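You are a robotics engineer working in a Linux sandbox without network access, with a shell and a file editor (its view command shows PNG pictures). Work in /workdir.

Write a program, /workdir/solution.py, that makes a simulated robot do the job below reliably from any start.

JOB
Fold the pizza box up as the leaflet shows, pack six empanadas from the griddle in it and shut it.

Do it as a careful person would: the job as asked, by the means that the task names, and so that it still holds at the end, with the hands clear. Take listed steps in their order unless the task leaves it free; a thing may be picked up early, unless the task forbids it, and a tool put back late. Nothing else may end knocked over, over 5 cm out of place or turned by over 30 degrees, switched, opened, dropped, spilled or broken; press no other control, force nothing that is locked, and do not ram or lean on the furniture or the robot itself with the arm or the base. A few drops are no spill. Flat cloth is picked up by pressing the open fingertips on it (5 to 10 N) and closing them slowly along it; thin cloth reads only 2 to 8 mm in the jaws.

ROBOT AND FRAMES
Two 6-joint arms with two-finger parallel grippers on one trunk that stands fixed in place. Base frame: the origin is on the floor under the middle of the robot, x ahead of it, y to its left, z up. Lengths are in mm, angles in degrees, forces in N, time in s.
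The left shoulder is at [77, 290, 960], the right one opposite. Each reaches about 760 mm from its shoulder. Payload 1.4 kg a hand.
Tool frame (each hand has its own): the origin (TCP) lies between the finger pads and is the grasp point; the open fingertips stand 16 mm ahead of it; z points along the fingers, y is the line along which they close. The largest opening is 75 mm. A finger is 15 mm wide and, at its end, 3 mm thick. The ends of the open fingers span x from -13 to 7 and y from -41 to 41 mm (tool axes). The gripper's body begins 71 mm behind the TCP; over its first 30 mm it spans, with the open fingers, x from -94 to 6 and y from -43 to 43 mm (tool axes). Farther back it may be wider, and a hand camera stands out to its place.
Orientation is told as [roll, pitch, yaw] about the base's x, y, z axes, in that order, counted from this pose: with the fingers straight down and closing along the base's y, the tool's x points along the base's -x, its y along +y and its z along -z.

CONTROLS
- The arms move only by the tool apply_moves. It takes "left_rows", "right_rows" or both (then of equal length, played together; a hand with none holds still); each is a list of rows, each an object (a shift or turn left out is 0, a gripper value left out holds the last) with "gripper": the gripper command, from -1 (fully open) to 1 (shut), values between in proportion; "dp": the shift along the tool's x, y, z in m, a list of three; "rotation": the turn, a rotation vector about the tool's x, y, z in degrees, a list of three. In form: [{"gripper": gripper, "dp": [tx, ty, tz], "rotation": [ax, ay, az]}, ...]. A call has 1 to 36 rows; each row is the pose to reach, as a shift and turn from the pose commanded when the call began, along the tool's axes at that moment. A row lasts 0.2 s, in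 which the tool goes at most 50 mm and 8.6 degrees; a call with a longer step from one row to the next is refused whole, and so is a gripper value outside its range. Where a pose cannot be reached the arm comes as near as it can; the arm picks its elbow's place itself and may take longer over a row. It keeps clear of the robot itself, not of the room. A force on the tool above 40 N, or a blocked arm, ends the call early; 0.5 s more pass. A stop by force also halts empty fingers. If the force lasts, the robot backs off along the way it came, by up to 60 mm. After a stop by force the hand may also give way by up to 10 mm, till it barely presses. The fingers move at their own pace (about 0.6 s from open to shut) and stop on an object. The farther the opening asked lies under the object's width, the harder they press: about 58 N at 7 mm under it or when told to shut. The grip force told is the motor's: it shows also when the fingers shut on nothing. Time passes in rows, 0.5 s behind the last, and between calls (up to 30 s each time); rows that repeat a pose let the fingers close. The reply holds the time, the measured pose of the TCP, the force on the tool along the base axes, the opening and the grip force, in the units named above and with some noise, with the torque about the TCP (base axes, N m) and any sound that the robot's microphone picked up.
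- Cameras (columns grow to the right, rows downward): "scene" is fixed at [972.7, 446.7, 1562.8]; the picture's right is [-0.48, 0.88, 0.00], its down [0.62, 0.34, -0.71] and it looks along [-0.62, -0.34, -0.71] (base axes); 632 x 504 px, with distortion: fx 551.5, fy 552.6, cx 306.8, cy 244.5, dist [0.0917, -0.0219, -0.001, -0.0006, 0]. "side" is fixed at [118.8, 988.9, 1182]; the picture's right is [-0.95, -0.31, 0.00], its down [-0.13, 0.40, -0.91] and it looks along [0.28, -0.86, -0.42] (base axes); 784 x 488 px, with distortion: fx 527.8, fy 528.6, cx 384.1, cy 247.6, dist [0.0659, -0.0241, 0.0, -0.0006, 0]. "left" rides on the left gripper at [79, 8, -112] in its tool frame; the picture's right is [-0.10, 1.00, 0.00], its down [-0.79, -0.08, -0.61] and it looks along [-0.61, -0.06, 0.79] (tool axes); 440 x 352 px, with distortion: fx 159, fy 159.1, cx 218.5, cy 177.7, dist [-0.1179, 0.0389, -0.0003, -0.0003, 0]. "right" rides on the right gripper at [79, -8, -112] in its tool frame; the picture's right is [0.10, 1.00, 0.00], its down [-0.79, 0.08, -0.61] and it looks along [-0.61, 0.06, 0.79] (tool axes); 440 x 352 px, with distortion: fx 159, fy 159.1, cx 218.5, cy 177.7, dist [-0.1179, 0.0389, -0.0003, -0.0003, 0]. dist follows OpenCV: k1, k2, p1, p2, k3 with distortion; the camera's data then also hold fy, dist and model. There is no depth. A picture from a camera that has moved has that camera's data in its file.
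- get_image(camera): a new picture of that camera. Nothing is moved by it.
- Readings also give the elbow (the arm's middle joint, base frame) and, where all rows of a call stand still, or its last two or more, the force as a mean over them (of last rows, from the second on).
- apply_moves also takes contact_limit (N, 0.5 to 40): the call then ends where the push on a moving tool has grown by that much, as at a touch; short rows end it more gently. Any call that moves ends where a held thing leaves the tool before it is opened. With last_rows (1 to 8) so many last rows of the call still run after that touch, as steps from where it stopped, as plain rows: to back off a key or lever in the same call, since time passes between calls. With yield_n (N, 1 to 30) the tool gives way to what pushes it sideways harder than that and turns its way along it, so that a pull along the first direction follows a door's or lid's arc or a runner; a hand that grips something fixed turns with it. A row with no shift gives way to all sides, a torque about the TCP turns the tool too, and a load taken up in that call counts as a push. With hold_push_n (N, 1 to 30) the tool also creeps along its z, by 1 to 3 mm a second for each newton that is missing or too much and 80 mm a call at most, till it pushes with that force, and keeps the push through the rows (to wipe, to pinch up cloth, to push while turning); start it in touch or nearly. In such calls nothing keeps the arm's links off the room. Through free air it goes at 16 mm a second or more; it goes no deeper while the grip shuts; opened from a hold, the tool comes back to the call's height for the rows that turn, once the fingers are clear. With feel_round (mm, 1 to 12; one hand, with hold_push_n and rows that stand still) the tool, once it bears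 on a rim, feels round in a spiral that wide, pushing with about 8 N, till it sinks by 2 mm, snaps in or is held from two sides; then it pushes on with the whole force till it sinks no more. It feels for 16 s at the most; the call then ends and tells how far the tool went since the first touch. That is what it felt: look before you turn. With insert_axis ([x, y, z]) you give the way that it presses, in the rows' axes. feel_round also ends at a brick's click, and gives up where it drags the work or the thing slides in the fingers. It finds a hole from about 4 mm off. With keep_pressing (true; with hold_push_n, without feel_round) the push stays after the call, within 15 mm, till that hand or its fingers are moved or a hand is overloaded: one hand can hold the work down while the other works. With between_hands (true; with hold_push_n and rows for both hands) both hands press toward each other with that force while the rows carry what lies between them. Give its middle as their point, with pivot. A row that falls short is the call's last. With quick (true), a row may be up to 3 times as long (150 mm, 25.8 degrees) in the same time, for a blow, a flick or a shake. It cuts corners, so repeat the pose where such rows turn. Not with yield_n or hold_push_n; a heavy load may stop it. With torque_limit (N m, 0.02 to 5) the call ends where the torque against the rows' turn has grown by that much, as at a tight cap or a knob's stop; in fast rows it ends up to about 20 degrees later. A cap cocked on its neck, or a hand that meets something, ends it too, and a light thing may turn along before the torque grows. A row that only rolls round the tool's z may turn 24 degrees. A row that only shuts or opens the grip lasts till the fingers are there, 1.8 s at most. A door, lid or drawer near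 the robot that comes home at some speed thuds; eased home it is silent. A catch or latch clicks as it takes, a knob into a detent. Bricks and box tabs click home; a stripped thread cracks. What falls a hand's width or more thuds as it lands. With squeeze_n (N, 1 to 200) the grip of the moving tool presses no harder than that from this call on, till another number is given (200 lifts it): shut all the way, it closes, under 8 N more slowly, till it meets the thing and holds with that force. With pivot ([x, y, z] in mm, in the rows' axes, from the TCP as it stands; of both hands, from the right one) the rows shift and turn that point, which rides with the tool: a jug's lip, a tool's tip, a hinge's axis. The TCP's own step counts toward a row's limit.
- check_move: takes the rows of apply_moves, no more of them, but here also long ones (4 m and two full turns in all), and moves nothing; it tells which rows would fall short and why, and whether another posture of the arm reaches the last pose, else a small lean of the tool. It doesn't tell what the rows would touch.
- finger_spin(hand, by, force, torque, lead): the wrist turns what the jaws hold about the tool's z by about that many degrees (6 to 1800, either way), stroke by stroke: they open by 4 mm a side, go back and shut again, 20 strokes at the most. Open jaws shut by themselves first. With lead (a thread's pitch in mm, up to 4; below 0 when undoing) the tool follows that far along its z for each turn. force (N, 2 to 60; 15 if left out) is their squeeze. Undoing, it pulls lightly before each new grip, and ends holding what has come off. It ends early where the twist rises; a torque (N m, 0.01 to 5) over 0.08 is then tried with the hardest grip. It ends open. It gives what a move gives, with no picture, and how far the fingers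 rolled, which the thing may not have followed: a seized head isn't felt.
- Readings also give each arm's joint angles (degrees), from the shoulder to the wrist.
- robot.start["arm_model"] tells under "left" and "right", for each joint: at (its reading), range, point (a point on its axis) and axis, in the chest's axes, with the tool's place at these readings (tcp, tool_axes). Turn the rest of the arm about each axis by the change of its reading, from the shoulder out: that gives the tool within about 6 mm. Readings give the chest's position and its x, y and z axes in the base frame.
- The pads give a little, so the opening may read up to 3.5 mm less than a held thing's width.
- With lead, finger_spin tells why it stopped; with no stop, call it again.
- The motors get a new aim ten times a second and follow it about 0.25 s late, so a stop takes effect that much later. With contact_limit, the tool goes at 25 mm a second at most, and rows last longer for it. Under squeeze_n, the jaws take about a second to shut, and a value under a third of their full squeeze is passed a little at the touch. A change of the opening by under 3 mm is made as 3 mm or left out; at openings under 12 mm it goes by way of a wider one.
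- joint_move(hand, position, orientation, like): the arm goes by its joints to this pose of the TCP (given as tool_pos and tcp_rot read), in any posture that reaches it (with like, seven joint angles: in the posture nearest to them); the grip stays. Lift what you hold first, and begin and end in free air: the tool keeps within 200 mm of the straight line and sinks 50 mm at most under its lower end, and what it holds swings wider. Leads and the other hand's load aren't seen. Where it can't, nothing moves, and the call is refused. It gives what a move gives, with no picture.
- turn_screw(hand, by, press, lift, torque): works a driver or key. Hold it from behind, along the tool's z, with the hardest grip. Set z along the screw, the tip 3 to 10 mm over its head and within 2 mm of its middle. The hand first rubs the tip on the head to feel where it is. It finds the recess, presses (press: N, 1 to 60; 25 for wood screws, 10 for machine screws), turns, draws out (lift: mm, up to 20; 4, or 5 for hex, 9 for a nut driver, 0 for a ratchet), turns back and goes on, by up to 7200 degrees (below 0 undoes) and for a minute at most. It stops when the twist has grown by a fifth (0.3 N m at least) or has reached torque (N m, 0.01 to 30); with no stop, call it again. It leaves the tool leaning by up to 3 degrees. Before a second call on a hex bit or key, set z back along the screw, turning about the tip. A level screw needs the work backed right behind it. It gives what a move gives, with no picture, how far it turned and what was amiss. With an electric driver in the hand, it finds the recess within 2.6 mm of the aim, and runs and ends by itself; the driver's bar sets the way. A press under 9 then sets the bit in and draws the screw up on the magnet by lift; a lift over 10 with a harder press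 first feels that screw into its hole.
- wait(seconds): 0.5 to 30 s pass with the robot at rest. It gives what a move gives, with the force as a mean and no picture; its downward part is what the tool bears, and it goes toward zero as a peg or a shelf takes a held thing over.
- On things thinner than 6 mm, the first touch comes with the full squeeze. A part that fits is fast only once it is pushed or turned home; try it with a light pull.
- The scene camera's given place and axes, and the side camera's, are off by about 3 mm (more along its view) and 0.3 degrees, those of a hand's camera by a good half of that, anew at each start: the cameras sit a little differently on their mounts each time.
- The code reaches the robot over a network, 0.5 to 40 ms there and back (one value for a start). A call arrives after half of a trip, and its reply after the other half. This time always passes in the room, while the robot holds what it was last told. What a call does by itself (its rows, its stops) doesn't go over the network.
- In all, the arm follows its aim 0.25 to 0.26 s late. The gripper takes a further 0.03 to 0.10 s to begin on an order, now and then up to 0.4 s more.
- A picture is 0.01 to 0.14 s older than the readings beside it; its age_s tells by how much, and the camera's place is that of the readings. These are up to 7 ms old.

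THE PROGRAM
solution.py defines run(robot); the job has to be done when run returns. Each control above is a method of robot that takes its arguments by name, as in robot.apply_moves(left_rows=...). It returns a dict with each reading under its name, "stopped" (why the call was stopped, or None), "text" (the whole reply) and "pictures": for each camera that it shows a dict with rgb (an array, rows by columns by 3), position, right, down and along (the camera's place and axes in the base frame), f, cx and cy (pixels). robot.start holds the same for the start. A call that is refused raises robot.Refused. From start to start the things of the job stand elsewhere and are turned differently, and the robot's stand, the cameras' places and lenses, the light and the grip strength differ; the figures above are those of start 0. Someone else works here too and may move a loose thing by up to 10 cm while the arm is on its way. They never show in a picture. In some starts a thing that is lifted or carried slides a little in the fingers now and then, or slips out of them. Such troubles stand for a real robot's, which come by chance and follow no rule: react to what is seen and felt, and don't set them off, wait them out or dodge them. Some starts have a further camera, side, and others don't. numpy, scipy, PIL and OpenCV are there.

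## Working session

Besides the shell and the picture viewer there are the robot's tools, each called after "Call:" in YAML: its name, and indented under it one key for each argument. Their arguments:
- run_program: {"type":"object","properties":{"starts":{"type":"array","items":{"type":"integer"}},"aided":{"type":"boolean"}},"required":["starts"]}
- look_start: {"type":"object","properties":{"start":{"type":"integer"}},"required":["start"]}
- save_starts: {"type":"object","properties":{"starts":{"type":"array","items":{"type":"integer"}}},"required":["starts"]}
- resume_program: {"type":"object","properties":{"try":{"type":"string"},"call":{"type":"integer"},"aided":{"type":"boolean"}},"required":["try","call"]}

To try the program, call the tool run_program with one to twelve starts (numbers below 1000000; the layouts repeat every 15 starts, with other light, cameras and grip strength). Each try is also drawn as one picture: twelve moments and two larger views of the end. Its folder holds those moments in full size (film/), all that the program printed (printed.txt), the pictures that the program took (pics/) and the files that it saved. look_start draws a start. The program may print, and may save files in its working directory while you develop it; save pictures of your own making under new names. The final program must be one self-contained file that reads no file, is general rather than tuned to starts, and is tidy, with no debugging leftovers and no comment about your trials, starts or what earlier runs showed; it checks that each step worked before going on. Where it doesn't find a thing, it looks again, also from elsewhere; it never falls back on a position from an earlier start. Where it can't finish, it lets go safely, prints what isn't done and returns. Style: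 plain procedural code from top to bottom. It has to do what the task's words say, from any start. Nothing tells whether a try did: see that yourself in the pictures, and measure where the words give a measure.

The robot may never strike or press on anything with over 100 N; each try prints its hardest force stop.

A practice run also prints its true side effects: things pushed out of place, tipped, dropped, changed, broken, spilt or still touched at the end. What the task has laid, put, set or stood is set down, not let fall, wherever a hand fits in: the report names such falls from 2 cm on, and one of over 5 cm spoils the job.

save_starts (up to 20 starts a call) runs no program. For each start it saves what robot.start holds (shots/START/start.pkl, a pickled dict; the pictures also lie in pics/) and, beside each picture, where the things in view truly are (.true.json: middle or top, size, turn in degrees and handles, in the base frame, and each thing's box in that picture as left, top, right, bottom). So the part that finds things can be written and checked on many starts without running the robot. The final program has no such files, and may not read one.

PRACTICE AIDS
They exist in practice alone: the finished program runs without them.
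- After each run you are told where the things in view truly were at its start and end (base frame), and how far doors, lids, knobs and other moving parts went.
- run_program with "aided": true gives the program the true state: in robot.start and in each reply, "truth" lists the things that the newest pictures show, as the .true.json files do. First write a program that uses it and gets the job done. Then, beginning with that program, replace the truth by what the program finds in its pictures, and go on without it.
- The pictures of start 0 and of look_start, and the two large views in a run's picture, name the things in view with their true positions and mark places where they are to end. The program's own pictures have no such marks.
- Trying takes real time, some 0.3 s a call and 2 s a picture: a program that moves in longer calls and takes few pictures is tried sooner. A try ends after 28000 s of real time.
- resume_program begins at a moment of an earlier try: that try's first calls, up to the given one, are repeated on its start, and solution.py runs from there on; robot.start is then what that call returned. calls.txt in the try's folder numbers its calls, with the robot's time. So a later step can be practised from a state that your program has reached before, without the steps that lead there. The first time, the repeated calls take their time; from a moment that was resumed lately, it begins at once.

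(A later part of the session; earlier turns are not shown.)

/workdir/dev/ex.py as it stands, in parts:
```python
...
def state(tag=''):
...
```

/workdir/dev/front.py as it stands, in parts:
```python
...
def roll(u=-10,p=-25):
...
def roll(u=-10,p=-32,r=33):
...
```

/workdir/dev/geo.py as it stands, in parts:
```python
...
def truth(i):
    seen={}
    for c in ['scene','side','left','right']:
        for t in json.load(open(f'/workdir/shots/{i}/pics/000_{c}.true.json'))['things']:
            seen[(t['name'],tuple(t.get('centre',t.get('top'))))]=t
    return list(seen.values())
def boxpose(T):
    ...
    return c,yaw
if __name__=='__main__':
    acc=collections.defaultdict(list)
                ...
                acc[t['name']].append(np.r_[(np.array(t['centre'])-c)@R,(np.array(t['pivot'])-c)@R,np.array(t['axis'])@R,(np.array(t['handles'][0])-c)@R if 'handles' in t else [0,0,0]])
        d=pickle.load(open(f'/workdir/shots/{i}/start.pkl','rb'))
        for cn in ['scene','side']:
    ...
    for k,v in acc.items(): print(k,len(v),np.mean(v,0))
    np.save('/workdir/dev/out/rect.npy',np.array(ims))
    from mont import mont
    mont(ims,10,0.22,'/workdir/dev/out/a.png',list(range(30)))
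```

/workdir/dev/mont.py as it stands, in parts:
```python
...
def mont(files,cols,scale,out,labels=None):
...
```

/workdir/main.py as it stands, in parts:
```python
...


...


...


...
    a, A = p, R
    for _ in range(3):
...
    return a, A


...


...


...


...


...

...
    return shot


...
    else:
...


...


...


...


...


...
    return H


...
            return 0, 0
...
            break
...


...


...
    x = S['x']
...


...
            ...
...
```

```bash
mkdir -p /workdir/src && cd /workdir/src && cat > a_model.py <<'E'
"""Fold a flat pizza box, pack six empanadas from the griddle in it and shut it.

Lengths are in mm, angles in degrees, forces in N. The box frame has its origin on the table under
the middle of the box's base, u toward its right side, v toward its lid and z up.
"""
import re

import cv2
import numpy as np
from scipy.spatial.transform import Rotation

S = {}  # the robot, its last reply, the hands' aims and all that has been estimated


class Trouble(Exception):
    """A move or a step did not go as planned."""


# ---------------------------------------------------------------- geometry

UP = np.array([0., 0., 1.])
DOWN = -UP
FINGERS_DOWN = np.diag([-1., 1., -1.])


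def sin(a):
    return np.sin(np.radians(a))


def cos(a):
    return np.cos(np.radians(a))


def atan(y, x):
    return np.degrees(np.arctan2(y, x))


def vec(*a):
    return np.array(a, float)


def unit(a):
    return a / np.maximum(np.linalg.norm(a, axis=-1, keepdims=True), 1e-9)


def rx(a):
    return np.array([[1, 0, 0], [0, cos(a), -sin(a)], [0, sin(a), cos(a)]])


def ry(a):
    return np.array([[cos(a), 0, sin(a)], [0, 1, 0], [-sin(a), 0, cos(a)]])


def rz(a):
    return np.array([[cos(a), -sin(a), 0], [sin(a), cos(a), 0], [0, 0, 1]])


def turned(rotvec):
    return Rotation.from_rotvec(rotvec, degrees=True).as_matrix()


def turn_of(R):
    return Rotation.from_matrix(R).as_rotvec(degrees=True)


def ori(heading=0, roll=0, pitch=0):
    """Tool axes: fingers down, pitched in the pads' plane, rolled across it, then headed."""
    return rz(heading) @ rx(roll) @ ry(pitch) @ FINGERS_DOWN


# ---------------------------------------------------------------- the arms

HANDS = ('left', 'right')
SIGN = {'left': -1, 'right': 1}
SHOULDER = {'left': vec(60, 300, 960), 'right': vec(60, -300, 960)}
UPPER_ARM, FOREARM, WRIST_TO_TCP = 264, 252.2, vec(44, 0, 166.3)
LOW, HIGH = vec(-148, -88, 25, -88, 2, -118), vec(173, 118, 175, 88, 178, 118)
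SPRING = np.radians(vec(80, 80, 80, 10, 10, 10))  # N m a degree
MOST_LAG = 11  # a joint that lags much more counts as blocked
TIP = 16       # from the TCP to the fingertips


def links(hand, q):
    """The TCP, the tool's axes, and a point and the axis of each joint."""
    m = SIGN[hand]
    A = rz(m * q[0])
    shoulder = SHOULDER[hand] + 20 * A[:, 0]
    elbow = shoulder + UPPER_ARM * (A @ ry(q[1]))[:, 2]
    wrist = elbow + FOREARM * (A @ ry(q[1] + q[2] - 13.75))[:, 2]
    B = A @ ry(q[1] + q[2] + q[3])
    knuckle = wrist + 74 * B[:, 2]
    R = B @ rx(m * (q[4] - 90)) @ rz(m * q[5])
    points = np.array([SHOULDER[hand], shoulder, elbow, wrist, knuckle, knuckle])
    axes = np.array([m * UP, A[:, 1], A[:, 1], A[:, 1], m * B[:, 0], m * R[:, 2]])
    return knuckle + R @ WRIST_TO_TCP, R, points, axes


def forward(hand, q):
    return links(hand, q)[:2]


def inverse(hand, p, R):
    m = SIGN[hand]
    d = p - R @ WRIST_TO_TCP - SHOULDER[hand]
    azimuth = atan(d[1], d[0])
    L = rz(-azimuth) @ R
    side = -np.degrees(np.arcsin(np.clip(L[1, 2], -1, 1)))
    dip = atan(L[0, 2], L[2, 2]) % 360
    rest = (ry(dip) @ rx(side)).T @ L
    r, z = np.hypot(d[0], d[1]) - 20 - 74 * sin(dip), d[2] - 74 * cos(dip)
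    bend = (r * r + z * z - UPPER_ARM ** 2 - FOREARM ** 2) / (2 * UPPER_ARM * FOREARM)
    bend = np.degrees(np.arccos(np.clip(bend, -1, 1)))
    lift = atan(r, z) - atan(FOREARM * sin(bend), UPPER_ARM + FOREARM * cos(bend))
    return vec(m * azimuth, lift, bend + 13.75, dip - lift - bend - 13.75, 90 + m * side,
               m * atan(rest[1, 0], rest[0, 0]))


def room(q):
    """Degrees left to the nearest joint limit."""
    return min((q - LOW).min(), (HIGH - q).min())


def lag_for(hand, q, force, torque):
    """How far the soft joints must be driven past q to bear on something like this."""
    p, _, points, axes = links(hand, q)
    return (np.cross(axes, (p - points) / 1000) @ force + axes @ torque) / SPRING


# ---------------------------------------------------------------- the box

def rectangle(u0, u1, v0, v1):
    return [(u0, v0), (u1, v0), (u1, v1), (u0, v1)]


def mirrored(outline, su, sv=1):
    return [(su * u, sv * v) for u, v in outline]


HALF, WALL, LID_LENGTH, CARD = 101.5, 52.5, 192, 3
EAR = [(104.5, 98.2), (151.5, 98.2), (151.5, 138), (141.5, 158.5), (104.5, 158.5)]
WING = [(97.1, 157), (114, 166), (125, 178), (133, 190), (141, 207), (141, 324), (97.1, 342)]
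SIDE = rectangle(HALF, 153.3, -98.2, 98.2)
PANELS = {  # parent, a point and the axis of the crease, outline in the flat blank
    'base': (None, (0, 0), (1, 0), rectangle(-HALF, HALF, -HALF, HALF)),
    'left side': ('base', (-HALF, 0), (0, 1), mirrored(SIDE, -1)),
    'right side': ('base', (HALF, 0), (0, -1), SIDE),
    'left front ear': ('left side', (-128, -98.2), (-1, 0), mirrored(EAR, -1, -1)),
    'right front ear': ('right side', (128, -98.2), (-1, 0), mirrored(EAR, 1, -1)),
    'left back ear': ('left side', (-128, 98.2), (1, 0), mirrored(EAR, -1)),
    'right back ear': ('right side', (128, 98.2), (1, 0), EAR),
    'front wall': ('base', (0, -HALF), (-1, 0), rectangle(-HALF, HALF, -152.7, -HALF)),
    'wall top': ('front wall', (0, -152.7), (-1, 0), rectangle(-99.5, 99.5, -159.3, -152.7)),
    'inner wall': ('wall top', (0, -159.3), (-1, 0),
                   [(-96.5, -209.5), (96.5, -209.5), (99, -159.3), (-99, -159.3)]),
    'back wall': ('base', (0, HALF), (1, 0), rectangle(-HALF, HALF, HALF, 154)),
    'lid': ('back wall', (0, 154), (1, 0), rectangle(-97.1, 97.1, 154, 346)),
    'left lid wing': ('lid', (-97.1, 250), (0, 1), mirrored(WING, -1)),
    'right lid wing': ('lid', (97.1, 250), (0, -1), WING),
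    'lid flap': ('lid', (0, 346), (1, 0), [(-92, 346), (92, 346), (81, 390.3), (-81, 390.3)]),
}
NAMES = list(PANELS)
CREASES = NAMES[1:]


def carried_by(name):
    """This panel and all that hang on it."""
    return [name] + [n for child in CREASES if PANELS[child][0] == name for n in carried_by(child)]


def crease_along(name, a, b):
    """The crease of this panel, or of a child of it, on which the line a-b lies."""
    for crease in CREASES:
        parent, point, axis, _ = PANELS[crease]
        normal = vec(-axis[1], axis[0])
        if name in (crease, parent) and max(abs((a - point) @ normal), abs((b - point) @ normal)) < .5:
            return crease
    return None


def slab_and_rim(name):
    """A panel's bounding planes, which of them are white, and points on the rims of its faces."""
    corners = np.array(PANELS[name][3], float)
    planes, white, rim = [[0, 0, 1, CARD / 2], [0, 0, -1, CARD / 2]], [True, True], []
    for a, b in zip(corners, np.roll(corners, -1, 0)):
        length, t = np.linalg.norm(b - a), unit(b - a)
        n = vec(t[1], -t[0]) * np.sign(vec(t[1], -t[0]) @ (a - corners.mean(0)))
        crease = crease_along(name, a, b)
        planes.append([*n, 0, n @ a])
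        white.append(crease is not None)
        for s in np.linspace(4, length - 4, int(length / 6.5)) if length > 12 else ():
            p = a + s * t
            if not (p[1] < -209 and 36 < abs(p[0]) < 76):  # the tabs stand out here
                rim += [[*p, z, *t, 0, NAMES.index(name), NAMES.index(crease or 'base')]
                        for z in (CARD / 2, -CARD / 2)]
    return np.array(planes), np.array(white), np.array(rim)


SLABS = {name: slab_and_rim(name) for name in NAMES}
RIM = np.vstack([SLABS[name][2] for name in NAMES])

E
cat > b_sight.py <<'E'

# ---------------------------------------------------------------- what is estimated
# One Kalman filter holds the box's pose, its creases' angles, the arms' errors and the errors of
# the cameras' mounts. Every picture of the box improves all of them.

def layout():
    """Each part's slice of the state, and the spread of all before anything is seen."""
    arm = [2] * 6 + [.1, .1, .8, .8] + [4] * 3 + [.5] * 3 + [.5] * 3 + [.4] * 3 + [1.5] * 3 + [.2] * 3
    parts = {'box': [8, 8, 8, 1.5], 'creases': [.2] * len(CREASES), 'left': arm, 'right': arm,
             'scene': [3] * 3 + [.3] * 3, 'side': [3] * 3 + [.3] * 3,
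             'shake': [.6] * 3 + [.15] * 3 + [.3]}
    ends = np.cumsum([len(part) for part in parts.values()])
    slices = {name: slice(end - len(parts[name]), end) for name, end in zip(parts, ends)}
    return slices, np.concatenate(list(parts.values()))


PART, SPREAD = layout()
CREASE = {name: PART['creases'].start + i for i, name in enumerate(CREASES)}
ROUGH_TABLE = 740


def angle(name):
    return S['x'][CREASE[name]]


def box_frame(x=None):
    x = S['x'] if x is None else x
    return x[:3], rz(x[3])


def to_box(p):
    c, R = box_frame()
    return (p - c) @ R


def believe(index, value, spread):
    """Forget what was known of these entries of the state and start from this."""
    index = np.arange(len(SPREAD))[index]
    S['x'][index] = value
    S['cov'][index, :] = S['cov'][:, index] = 0
    S['cov'][index, index] = np.square(spread)


def true_pose(hand, p, R, x=None):
    """Where the tool is when it reads p, R: joints' offsets, sag, the arm's seat, the hand's seat."""
    e = (S['x'] if x is None else x)[PART[hand]]
    q = inverse(hand, p, R)
    _, _, points, axes = links(hand, q)
    middles = np.vstack([(points[1:4] + points[2:5]) / 2, points[4] + 70 * R[:, 2]])
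    weights = np.outer(vec(1.3, 1, .8, .9) * 9.81e-3, DOWN)
    loads = [np.cross(middles[k:] - points[k + 1], weights[k:]).sum(0) @ axes[k + 1] for k in range(4)]
    p, R = forward(hand, q + e[:6] + np.r_[0, loads * e[6:10], 0])
    seat = turned(e[13:16])
    p = seat @ (p + R @ e[16:19] - SHOULDER[hand]) + SHOULDER[hand] + e[10:13]
    return p, seat @ R @ turned(e[19:22])


def reading_for(hand, p, R):
    """What the tool must read to be truly at p, R."""
    a, A = p, R
    for _ in range(3):
        b, B = true_pose(hand, a, A)
        a, A = a + p - b, R @ B.T @ A
    return a, A


def read_pose(hand):
    reply = S['reply']
    R = Rotation.from_euler('xyz', reply[hand + '_tcp_rot'], degrees=True).as_matrix() @ FINGERS_DOWN
    return np.array(reply[hand + '_tool_pos'], float), R


def opening(hand):
    return S['reply'][hand + '_gripper_width']


def tip_of(hand, finger=0):
    """A fingertip (1 or -1), or the middle between both, in the box frame."""
    p, R = true_pose(hand, *read_pose(hand))
    return to_box(p + R @ [0, finger * opening(hand) / 2, TIP])


def panel_frames(x):
    """For each panel, the turn and shift that take it from the flat blank to where it is."""
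    c, R = box_frame(x)
    frames = {'base': (R, c + UP * CARD / 2)}
    for name in CREASES:
        parent, point, axis, _ = PANELS[name]
        fold, p = turned(vec(*axis, 0) * x[CREASE[name]]), vec(*point, 0)
        R, t = frames[parent]
        frames[name] = (R @ fold, t + R @ (p - fold @ p))
    return frames


# ---------------------------------------------------------------- pictures

def shot_of(name, picture):
    """A picture, with how white and how brown its pixels are and where the own hand hides the view."""
    rgb = picture['rgb'].astype(np.float32)
    shot = dict(name=name, picture=picture, rgb=rgb, white=rgb[..., 2] - .4 * rgb[..., 0],
                brown=1 - (rgb[..., 2] + 8) / (rgb[..., 0] + 8), clear=np.ones(rgb.shape[:2], np.float32))
    u, _, vt = np.linalg.svd(np.c_[picture['right'], picture['down'], picture['along']])
    shot['told'] = (np.array(picture['position'], float), u @ vt)
    if name in HANDS:
        p, R = shot['tool'] = read_pose(name)
        w = opening(name) / 2
        outline = [(x, s * y, z) for s in (-1, 1) for x, y, z in
                   ((10, w + 7, 20), (-10, w + 7, 20), (10, w + 32, -55), (10, 50, -60), (10, 60, -100), (0, 45, -140))]
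        pixels, _ = project(shot, shot['told'], p + np.array(outline) @ R.T)
        cv2.fillConvexPoly(shot['clear'], cv2.convexHull(np.clip(pixels, -999, 999).astype(np.int32)), 0)
    shot['clear'][:3] = shot['clear'][-3:] = shot['clear'][:, :3] = shot['clear'][:, -3:] = 0
    return shot


def snap(name):
    return shot_of(name, S['robot'].get_image(camera=name)['pictures'][name])


def camera_of(shot, x):
    """The camera's true place and axes."""
    name, (c, A) = shot['name'], shot['told']
    e = x[PART[name]][-6:]
    if name in HANDS:
        (p0, R0), (p, R) = shot['tool'], true_pose(name, *shot['tool'], x)
        c, A = p + R @ (R0.T @ (c - p0) + e[:3]), R @ turned(e[3:]) @ R0.T @ A
    else:
        c, A = c + e[:3], turned(e[3:]) @ A
    shake = x[PART['shake']]
    return c + shake[:3], turned(shake[3:6]) @ A


def project(shot, camera, points):
    """Pixels of these points, and which of them lie before the lens."""
    picture = shot['picture']
    d = (points - camera[0]) @ camera[1]
    depth = np.maximum(d[..., 2], 1)
    x, y = d[..., 0] / depth, d[..., 1] / depth
    ahead = x * x + y * y < 4.8
    r2 = np.minimum(x * x + y * y, 4.8)
    k1, k2, p1, p2, k3 = picture.get('dist', [0] * 5)
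    k = 1 + r2 * (k1 + r2 * (k2 + r2 * k3))
    column = picture['f'] * (x * k + 2 * p1 * x * y + p2 * (r2 + 2 * x * x)) + picture['cx']
    row = picture.get('fy', picture['f']) * (y * k + p1 * (r2 + 2 * y * y) + 2 * p2 * x * y) + picture['cy']
    return np.stack([column, row], -1), ahead & (d[..., 2] > 1)


def lookup(image, pixels):
    grid = np.clip(pixels, -9, 9999).astype(np.float32)
    if grid.size == 0:
        return np.zeros(grid.shape[:-1])
    if grid.ndim == 2:
        return cv2.remap(image, grid[None], None, cv2.INTER_LINEAR)[0]
    return cv2.remap(image, grid, None, cv2.INTER_LINEAR)


def cast(frames, eye, rays):
    """How far each ray gets, whether it ends on white card, and on which panel and plane."""
    reach, white, struck = np.full(len(rays), 1e9), np.zeros(len(rays), bool), np.full((len(rays), 2), -1)
    for index, name in enumerate(NAMES):
        (R, t), (planes, whites, _) = frames[name], SLABS[name]
        normals = planes[:, :3] @ R.T
        slope = rays @ normals.T
        way = (planes[:, 3] - normals @ (eye - t)) / np.where(abs(slope) < 1e-9, 1e-9, slope)
        entries = np.where(slope < 0, way, -1e9)
        plane, entry = entries.argmax(1), entries.max(1)
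        hit = (entry < np.where(slope < 0, 1e9, way).min(1)) & (entry > 0) & (entry < reach)
        reach[hit], white[hit] = entry[hit], whites[plane[hit]]
        struck[hit, 0], struck[hit, 1] = index, plane[hit]
    return reach, white, struck


def outline_in(shot, x, panels, camera=None):
    """Rim points where the picture should show white card beside a cut edge or the table."""
    camera, frames = camera or camera_of(shot, x), panel_frames(x)
    crease = RIM[:, 7].astype(int)
    bent = (crease == 0) | (x[PART['creases']][crease - 1] > 25)
    rim = RIM[bent & np.isin(RIM[:, 6], [NAMES.index(name) for name in panels])]
    panel = rim[:, 6].astype(int)
    R, t = (np.array([frames[name][k] for name in NAMES])[panel] for k in (0, 1))
    points, along = np.einsum('nij,nj->ni', R, rim[:, :3]) + t, np.einsum('nij,nj->ni', R, rim[:, 3:6])
    pixels, ahead = project(shot, camera, points)
    keep = ahead & (lookup(shot['clear'], pixels) > .9)
    rim, panel, points, along, pixels = rim[keep], panel[keep], points[keep], along[keep], pixels[keep]
    distance = np.linalg.norm(points - camera[0], axis=1)
    ray = unit(points - camera[0])
    across = unit(np.cross(along, ray))
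    beside = across * .8 / shot['picture']['f']
    reach, white, struck = cast(frames, camera[0], np.vstack([ray, ray + beside, ray - beside]))
    n = len(points)
    plus, minus = white[n:2 * n], white[2 * n:]
    face = np.where(plus[:, None], struck[n:2 * n], struck[2 * n:])
    far_rim = (face[:, 0] == panel) & (face[:, 1] == (rim[:, 2] > 0))
    keep = (reach[:n] > distance - 1.5) & (plus != minus) & ~far_rim & (abs((ray * along).sum(1)) < .96)
    across = np.where(plus[:, None], -across, across)
    tangent = unit(project(shot, camera, points + along)[0] - pixels)
    normal = np.c_[-tangent[:, 1], tangent[:, 0]]
    normal *= np.sign(((project(shot, camera, points + across)[0] - pixels) * normal).sum(1))[:, None]
    return dict(points=points[keep], along=along[keep], across=across[keep], pixels=pixels[keep],
                normal=normal[keep], panel=panel[keep])


def edges_near(shot, seen, span):
    """For each point: the offset of the best step from white to brown within span, and its height."""
    offsets = np.arange(-span - 3, span + 3.01, .5)
    grid = seen['pixels'][:, None] + seen['normal'][:, None] * offsets[:, None]
    white, brown, clear = (lookup(shot[key], grid) for key in ('white', 'brown', 'clear'))
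    step = white[:, 4:-8] - white[:, 8:-4]
    browner = np.maximum(brown[:, 8:-4], brown[:, 11:-1]) - brown[:, 1:-11]
    score = np.where((browner > .07) & (clear[:, 6:-6] > .9), step, 0) * (1 - .4 * (offsets[6:-6] / span) ** 2)
    k = np.clip(score.argmax(1), 1, step.shape[1] - 2)
    rows = np.arange(len(k))
    before, peak, after = step[rows, k - 1], step[rows, k], step[rows, k + 1]
    fine = np.clip(.5 * (before - after) / np.minimum(before - 2 * peak + after, -1e-6), -1, 1)
    found = (score[rows, k] > 0) & (peak >= before) & (peak >= after)
    return offsets[6:-6][k] + .5 * fine, np.where(found, peak, 0)


def sensitivity(shot, x, seen):
    """How far each point moves along its normal in the picture for each entry of the state."""
    camera, frames, points = camera_of(shot, x), panel_frames(x), seen['points']
    g = np.stack([((project(shot, camera, points + d)[0] - seen['pixels']) * seen['normal']).sum(1)
                  for d in np.eye(3) * .1], 1) / .1
    H = np.zeros((len(points), len(x)))
    H[:, :3], H[:, 3] = g, np.radians((g * np.cross(UP, points - x[:3])).sum(1))
    for name in CREASES:
        (R, t), (_, point, axis, _) = frames[name], PANELS[name]
        moved = np.isin(seen['panel'], [NAMES.index(n) for n in carried_by(name)])
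        swing = np.cross(R @ vec(*axis, 0), points - t - R @ vec(*point, 0))
        H[:, CREASE[name]] = moved * np.radians((g * swing).sum(1))
    by_camera = -np.c_[g, np.radians(np.cross(points - camera[0], g))]
    for i in range(PART[shot['name']].start, PART[shot['name']].stop):
        c, A = camera_of(shot, x + .01 * np.eye(len(x))[i])
        H[:, i] = by_camera @ np.r_[c - camera[0], turn_of(A @ camera[1].T)] / .01
    H[:, PART['shake']] = np.c_[by_camera, np.ones(len(points))]
    return H


def fit(shot, panels=NAMES):
    """Improve the state by one picture. Returns how many rim points were found, and of how many."""
    believe(PART['shake'], 0, SPREAD[PART['shake']])
    prior, information = S['x'].copy(), np.linalg.inv(S['cov'])
    x, cov, span = prior, S['cov'], None
    for settled in range(-6, 2):
        seen = outline_in(shot, x, panels)
        if len(seen['points']) < 8:
            return 0, 0
        H = sensitivity(shot, x, seen)
        if span is None:
            span = np.clip(2.5 * np.percentile(np.sqrt(((H @ cov) * H).sum(1)), 80), 3, 26).round()
        offset, height = edges_near(shot, seen, span)
        weight, change, scale = (height > 10) / .8 ** 2, np.zeros(len(x)), max(.6, span / 6)
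        miss = offset - x[-1]
        for softer in (3, 2, 1, 1):
            W = weight / (1 + ((miss - H @ change) / (softer * scale)) ** 2) / max(1, scale) ** 2
            cov = np.linalg.inv(information + H.T @ (W[:, None] * H))
            change = cov @ (H.T @ (W * miss) - information @ (x - prior))
        x = x + change
        found = int(((height > 10) & (abs(miss - H @ change) < 1.2)).sum())
        if span == 3 and abs(H @ change).max() < 1:
            break
        span = max(3, round(span * .6))
    if found >= .4 * len(miss):
        S['x'], S['cov'] = x, cov
    believe(PART['shake'], 0, SPREAD[PART['shake']])
    return found, len(miss)


# ---------------------------------------------------------------- the table from above

CELL, MAP_CORNER, MAP_SIZE = 2.5, vec(40, -620), (380, 560)
GRID = np.stack(np.meshgrid(*(MAP_CORNER[k] + CELL * np.arange(MAP_SIZE[k]) for k in (0, 1)), indexing='ij'), -1)


def from_above(shot, key, height):
    """A picture's layer laid on the level plane at this height over the table, and where it shows that."""
    points = np.dstack([GRID, np.full(MAP_SIZE, S['x'][2] + height)])
    pixels, ahead = project(shot, camera_of(shot, S['x']), points)
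    return lookup(shot[key], pixels), ahead & (lookup(shot['clear'], pixels) > .9)


def on_map(image, points):
    cells = np.rint((points[..., :2] - MAP_CORNER) / CELL).astype(int)
    return image[np.clip(cells[..., 0], 0, MAP_SIZE[0] - 1), np.clip(cells[..., 1], 0, MAP_SIZE[1] - 1)]


def search_pose(shots, panels, reach, swing, step):
    """Try the box all over this range of places and turns, and believe the best."""
    x = S['x']
    line = np.arange(-reach, reach + .1, step)
    shifts = np.stack(np.meshgrid(line, line), -1).reshape(-1, 1, 2).astype(np.float32)
    turns = np.arange(-swing, swing + .1, step / 4)
    score = np.zeros((len(turns), len(shifts)))
    for shot in shots:
        white, shown = from_above(shot, 'white', CARD)
        white = cv2.GaussianBlur(np.clip(white, 0, 70), None, .5 * step / CELL)
        white[~shown] = np.nan
        eye = camera_of(shot, x)[0]
        seen = outline_in(shot, x, panels)
        level = np.flatnonzero(abs(seen['along'][:, 2]) < .3)
        level = level[::1 + len(level) // 110]
        points, out = seen['points'][level], np.cross(UP, seen['along'][level])
        out *= np.sign(((project(shot, (eye, camera_of(shot, x)[1]), points + out)[0] - seen['pixels'][level])
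                        * seen['normal'][level]).sum(1))[:, None]
        parallax = ((eye[2] - x[2] - CARD) / np.maximum(eye[2] - points[:, 2], 20))[:, None]
        for i, turn in enumerate(turns):
            centred = (points - x[:3]) @ rz(turn).T + x[:3] - eye
            spots = eye[:2] + (centred[:, :2] + shifts) * parallax
            aside = step * (out @ rz(turn).T)[:, :2]
            drop = on_map(white, spots - aside) - on_map(white, spots + aside)
            score[i] += np.nansum(np.clip(drop, -20, 40) - 6, 1)
    i, k = np.unravel_index(score.argmax(), score.shape)
    believe([0, 1, 3], np.r_[x[:2] + shifts[k, 0], x[3] + turns[i]], [step * .6, step * .6, step / 6])


def search_crease(shots, name, low, high, panels):
    """Try a crease at every angle of this range, and believe the best."""
    x, cameras = S['x'].copy(), [camera_of(shot, S['x']) for shot in shots]
    angles, scores = np.arange(low, high + .1, 2.5), []
    for a in angles:
        x[CREASE[name]], score = a, 0
        for shot, camera in zip(shots, cameras):
            seen = outline_in(shot, x, panels, camera)
            if len(seen['points']):
                offset, height = edges_near(shot, seen, 3)
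                score += (np.clip(height / 25, 0, 1) * np.exp(-(offset / 2) ** 2) - .3).sum()
        scores.append(score)
    believe(CREASE[name], angles[np.argmax(scores)], 3)
    return max(scores)

E
cat > ../build <<'E'
#!/bin/sh
cd /workdir; cat src/[a-z]_*.py > main.py; python3 -m pyflakes main.py 2>/dev/null; python3 -c "import main"
E
chmod +x ../build; ../build; cat > /workdir/dev/t1.py <<'E'
import sys,time,pickle; sys.path[:0]=['/workdir','/workdir/dev']
import numpy as np,cv2
from main import *
import geo; from mont import mont
np.set_printoptions(precision=1,suppress=True,linewidth=200)
def draw(shot,panels=NAMES,k=2):
    d=cv2.resize(shot['picture']['rgb'][...,::-1],None,fx=k,fy=k); d=(d*(.6+.4*cv2.resize(shot['clear'],None,fx=k,fy=k))[...,None]).astype(np.uint8)
    s=outline_in(shot,S['x'],panels)
    if len(s['points']):
        o,h=edges_near(shot,s,3)
        for p,oo,hh in zip(s['pixels'],o,h): cv2.circle(d,tuple(np.rint(p*k+(k-1)/2).astype(int)),1,(255,0,0) if hh>10 and abs(oo)<1.2 else (0,0,255),-1)
    return d
if __name__=='__main__':
  ims=[]
  for i in range(15):
    d=pickle.load(open(f'/workdir/shots/{i}/start.pkl','rb')); c,yaw=geo.boxpose(geo.truth(i))
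    S.update(reply=d,x=np.zeros(len(SPREAD)),cov=np.diag(SPREAD**2)); S['x'][:4]=420,150,740,0
    t=time.time(); sh={n:shot_of(n,p) for n,p in d['pictures'].items()}
    search_pose([sh['scene']],NAMES,240,90,12); t1=time.time()-t; e0=S['x'][[0,1,3]]-[c[0],c[1],np.degrees(yaw)]
    search_pose([sh['scene']],NAMES,16,5,4)
    r=[fit(sh[n]) for n in('scene','side','left','right')]
    print(i,'%.1f %.1f'%(t1,time.time()-t),e0,S['x'][:4]-[c[0],c[1],740,np.degrees(yaw)],r)
    if i in(0,4,8): ims+=[cv2.resize(draw(sh[n]),(880,704)) for n in('scene','left','right')]
  mont(ims,3,.6,'/workdir/dev/out/a.png',list(range(9)))
E
python3 /workdir/dev/t1.py
```

```text
0 2.1 3.2 [-3.  -6.  -1.2] [-1.7 -1.6 -2.   0. ] [(273, 348), (239, 335), (130, 153), (77, 80)]
1 2.1 3.0 [-4.   3.  -1.4] [ 1.7 -1.2  0.4  0.2] [(293, 317), (295, 316), (159, 172), (91, 93)]
2 1.5 2.5 [0.  2.  0.6] [-0.8 -0.2 -1.2 -0.1] [(269, 318), (251, 317), (129, 148), (104, 128)]
3 1.9 2.9 [-5.  10.  -0.6] [-3.6  1.4 -0.5 -0.1] [(276, 318), (284, 335), (167, 184), (98, 109)]
4 1.8 2.7 [ 5.  13.   1.3] [ 1.6  5.8  0.7 -0.3] [(186, 317), (239, 335), (118, 134), (67, 92)]
5 1.8 2.8 [-2.  -3.   1.7] [-0.1 -1.1  1.9  0.2] [(267, 318), (284, 340), (178, 195), (158, 176)]
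6 2.1 3.3 [-12.    6.    0.6] [-4.1  3.7 -0.7 -0.1] [(305, 319), (205, 305), (162, 169), (126, 139)]
7 1.9 3.0 [-1.   1.   0.3] [-0.2  0.1 -2.2 -0.1] [(294, 317), (262, 296), (164, 181), (124, 128)]
8 1.5 2.6 [-10.   -2.   -0.7] [-2.7  3.1  2.2 -0.1] [(227, 331), (212, 315), (124, 151), (137, 145)]
9 2.0 3.2 [-3.  -4.  -0.7] [-5.8 -4.  -2.6 -0.4] [(287, 326), (209, 317), (163, 173), (104, 112)]
10 2.0 3.0 [ -8.  -13.   -0.3] [-3.  -3.5  1.4 -0.2] [(296, 317), (248, 317), (152, 168), (55, 57)]
11 1.6 2.7 [-3.  -8.  -0.4] [ 0.3 -1.2 -1.1 -0.1] [(241, 325), (217, 315), (154, 181), (112, 138)]
12 1.6 2.7 [-2.   1.  -1.1] [-5.8  3.5 -0.4 -0.1] [(260, 332), (290, 340), (162, 193), (159, 188)]
13 2.0 3.1 [ 6.  -5.   0.6] [1.3 0.  0.9 0.1] [(301, 317), (282, 324), (115, 129), (105, 110)]
14 1.9 3.0 [-2.   1.  -2.1] [-2.2 -2.   1.  -0.1] [(288, 317), (292, 315), (138, 166), (97, 118)]
```

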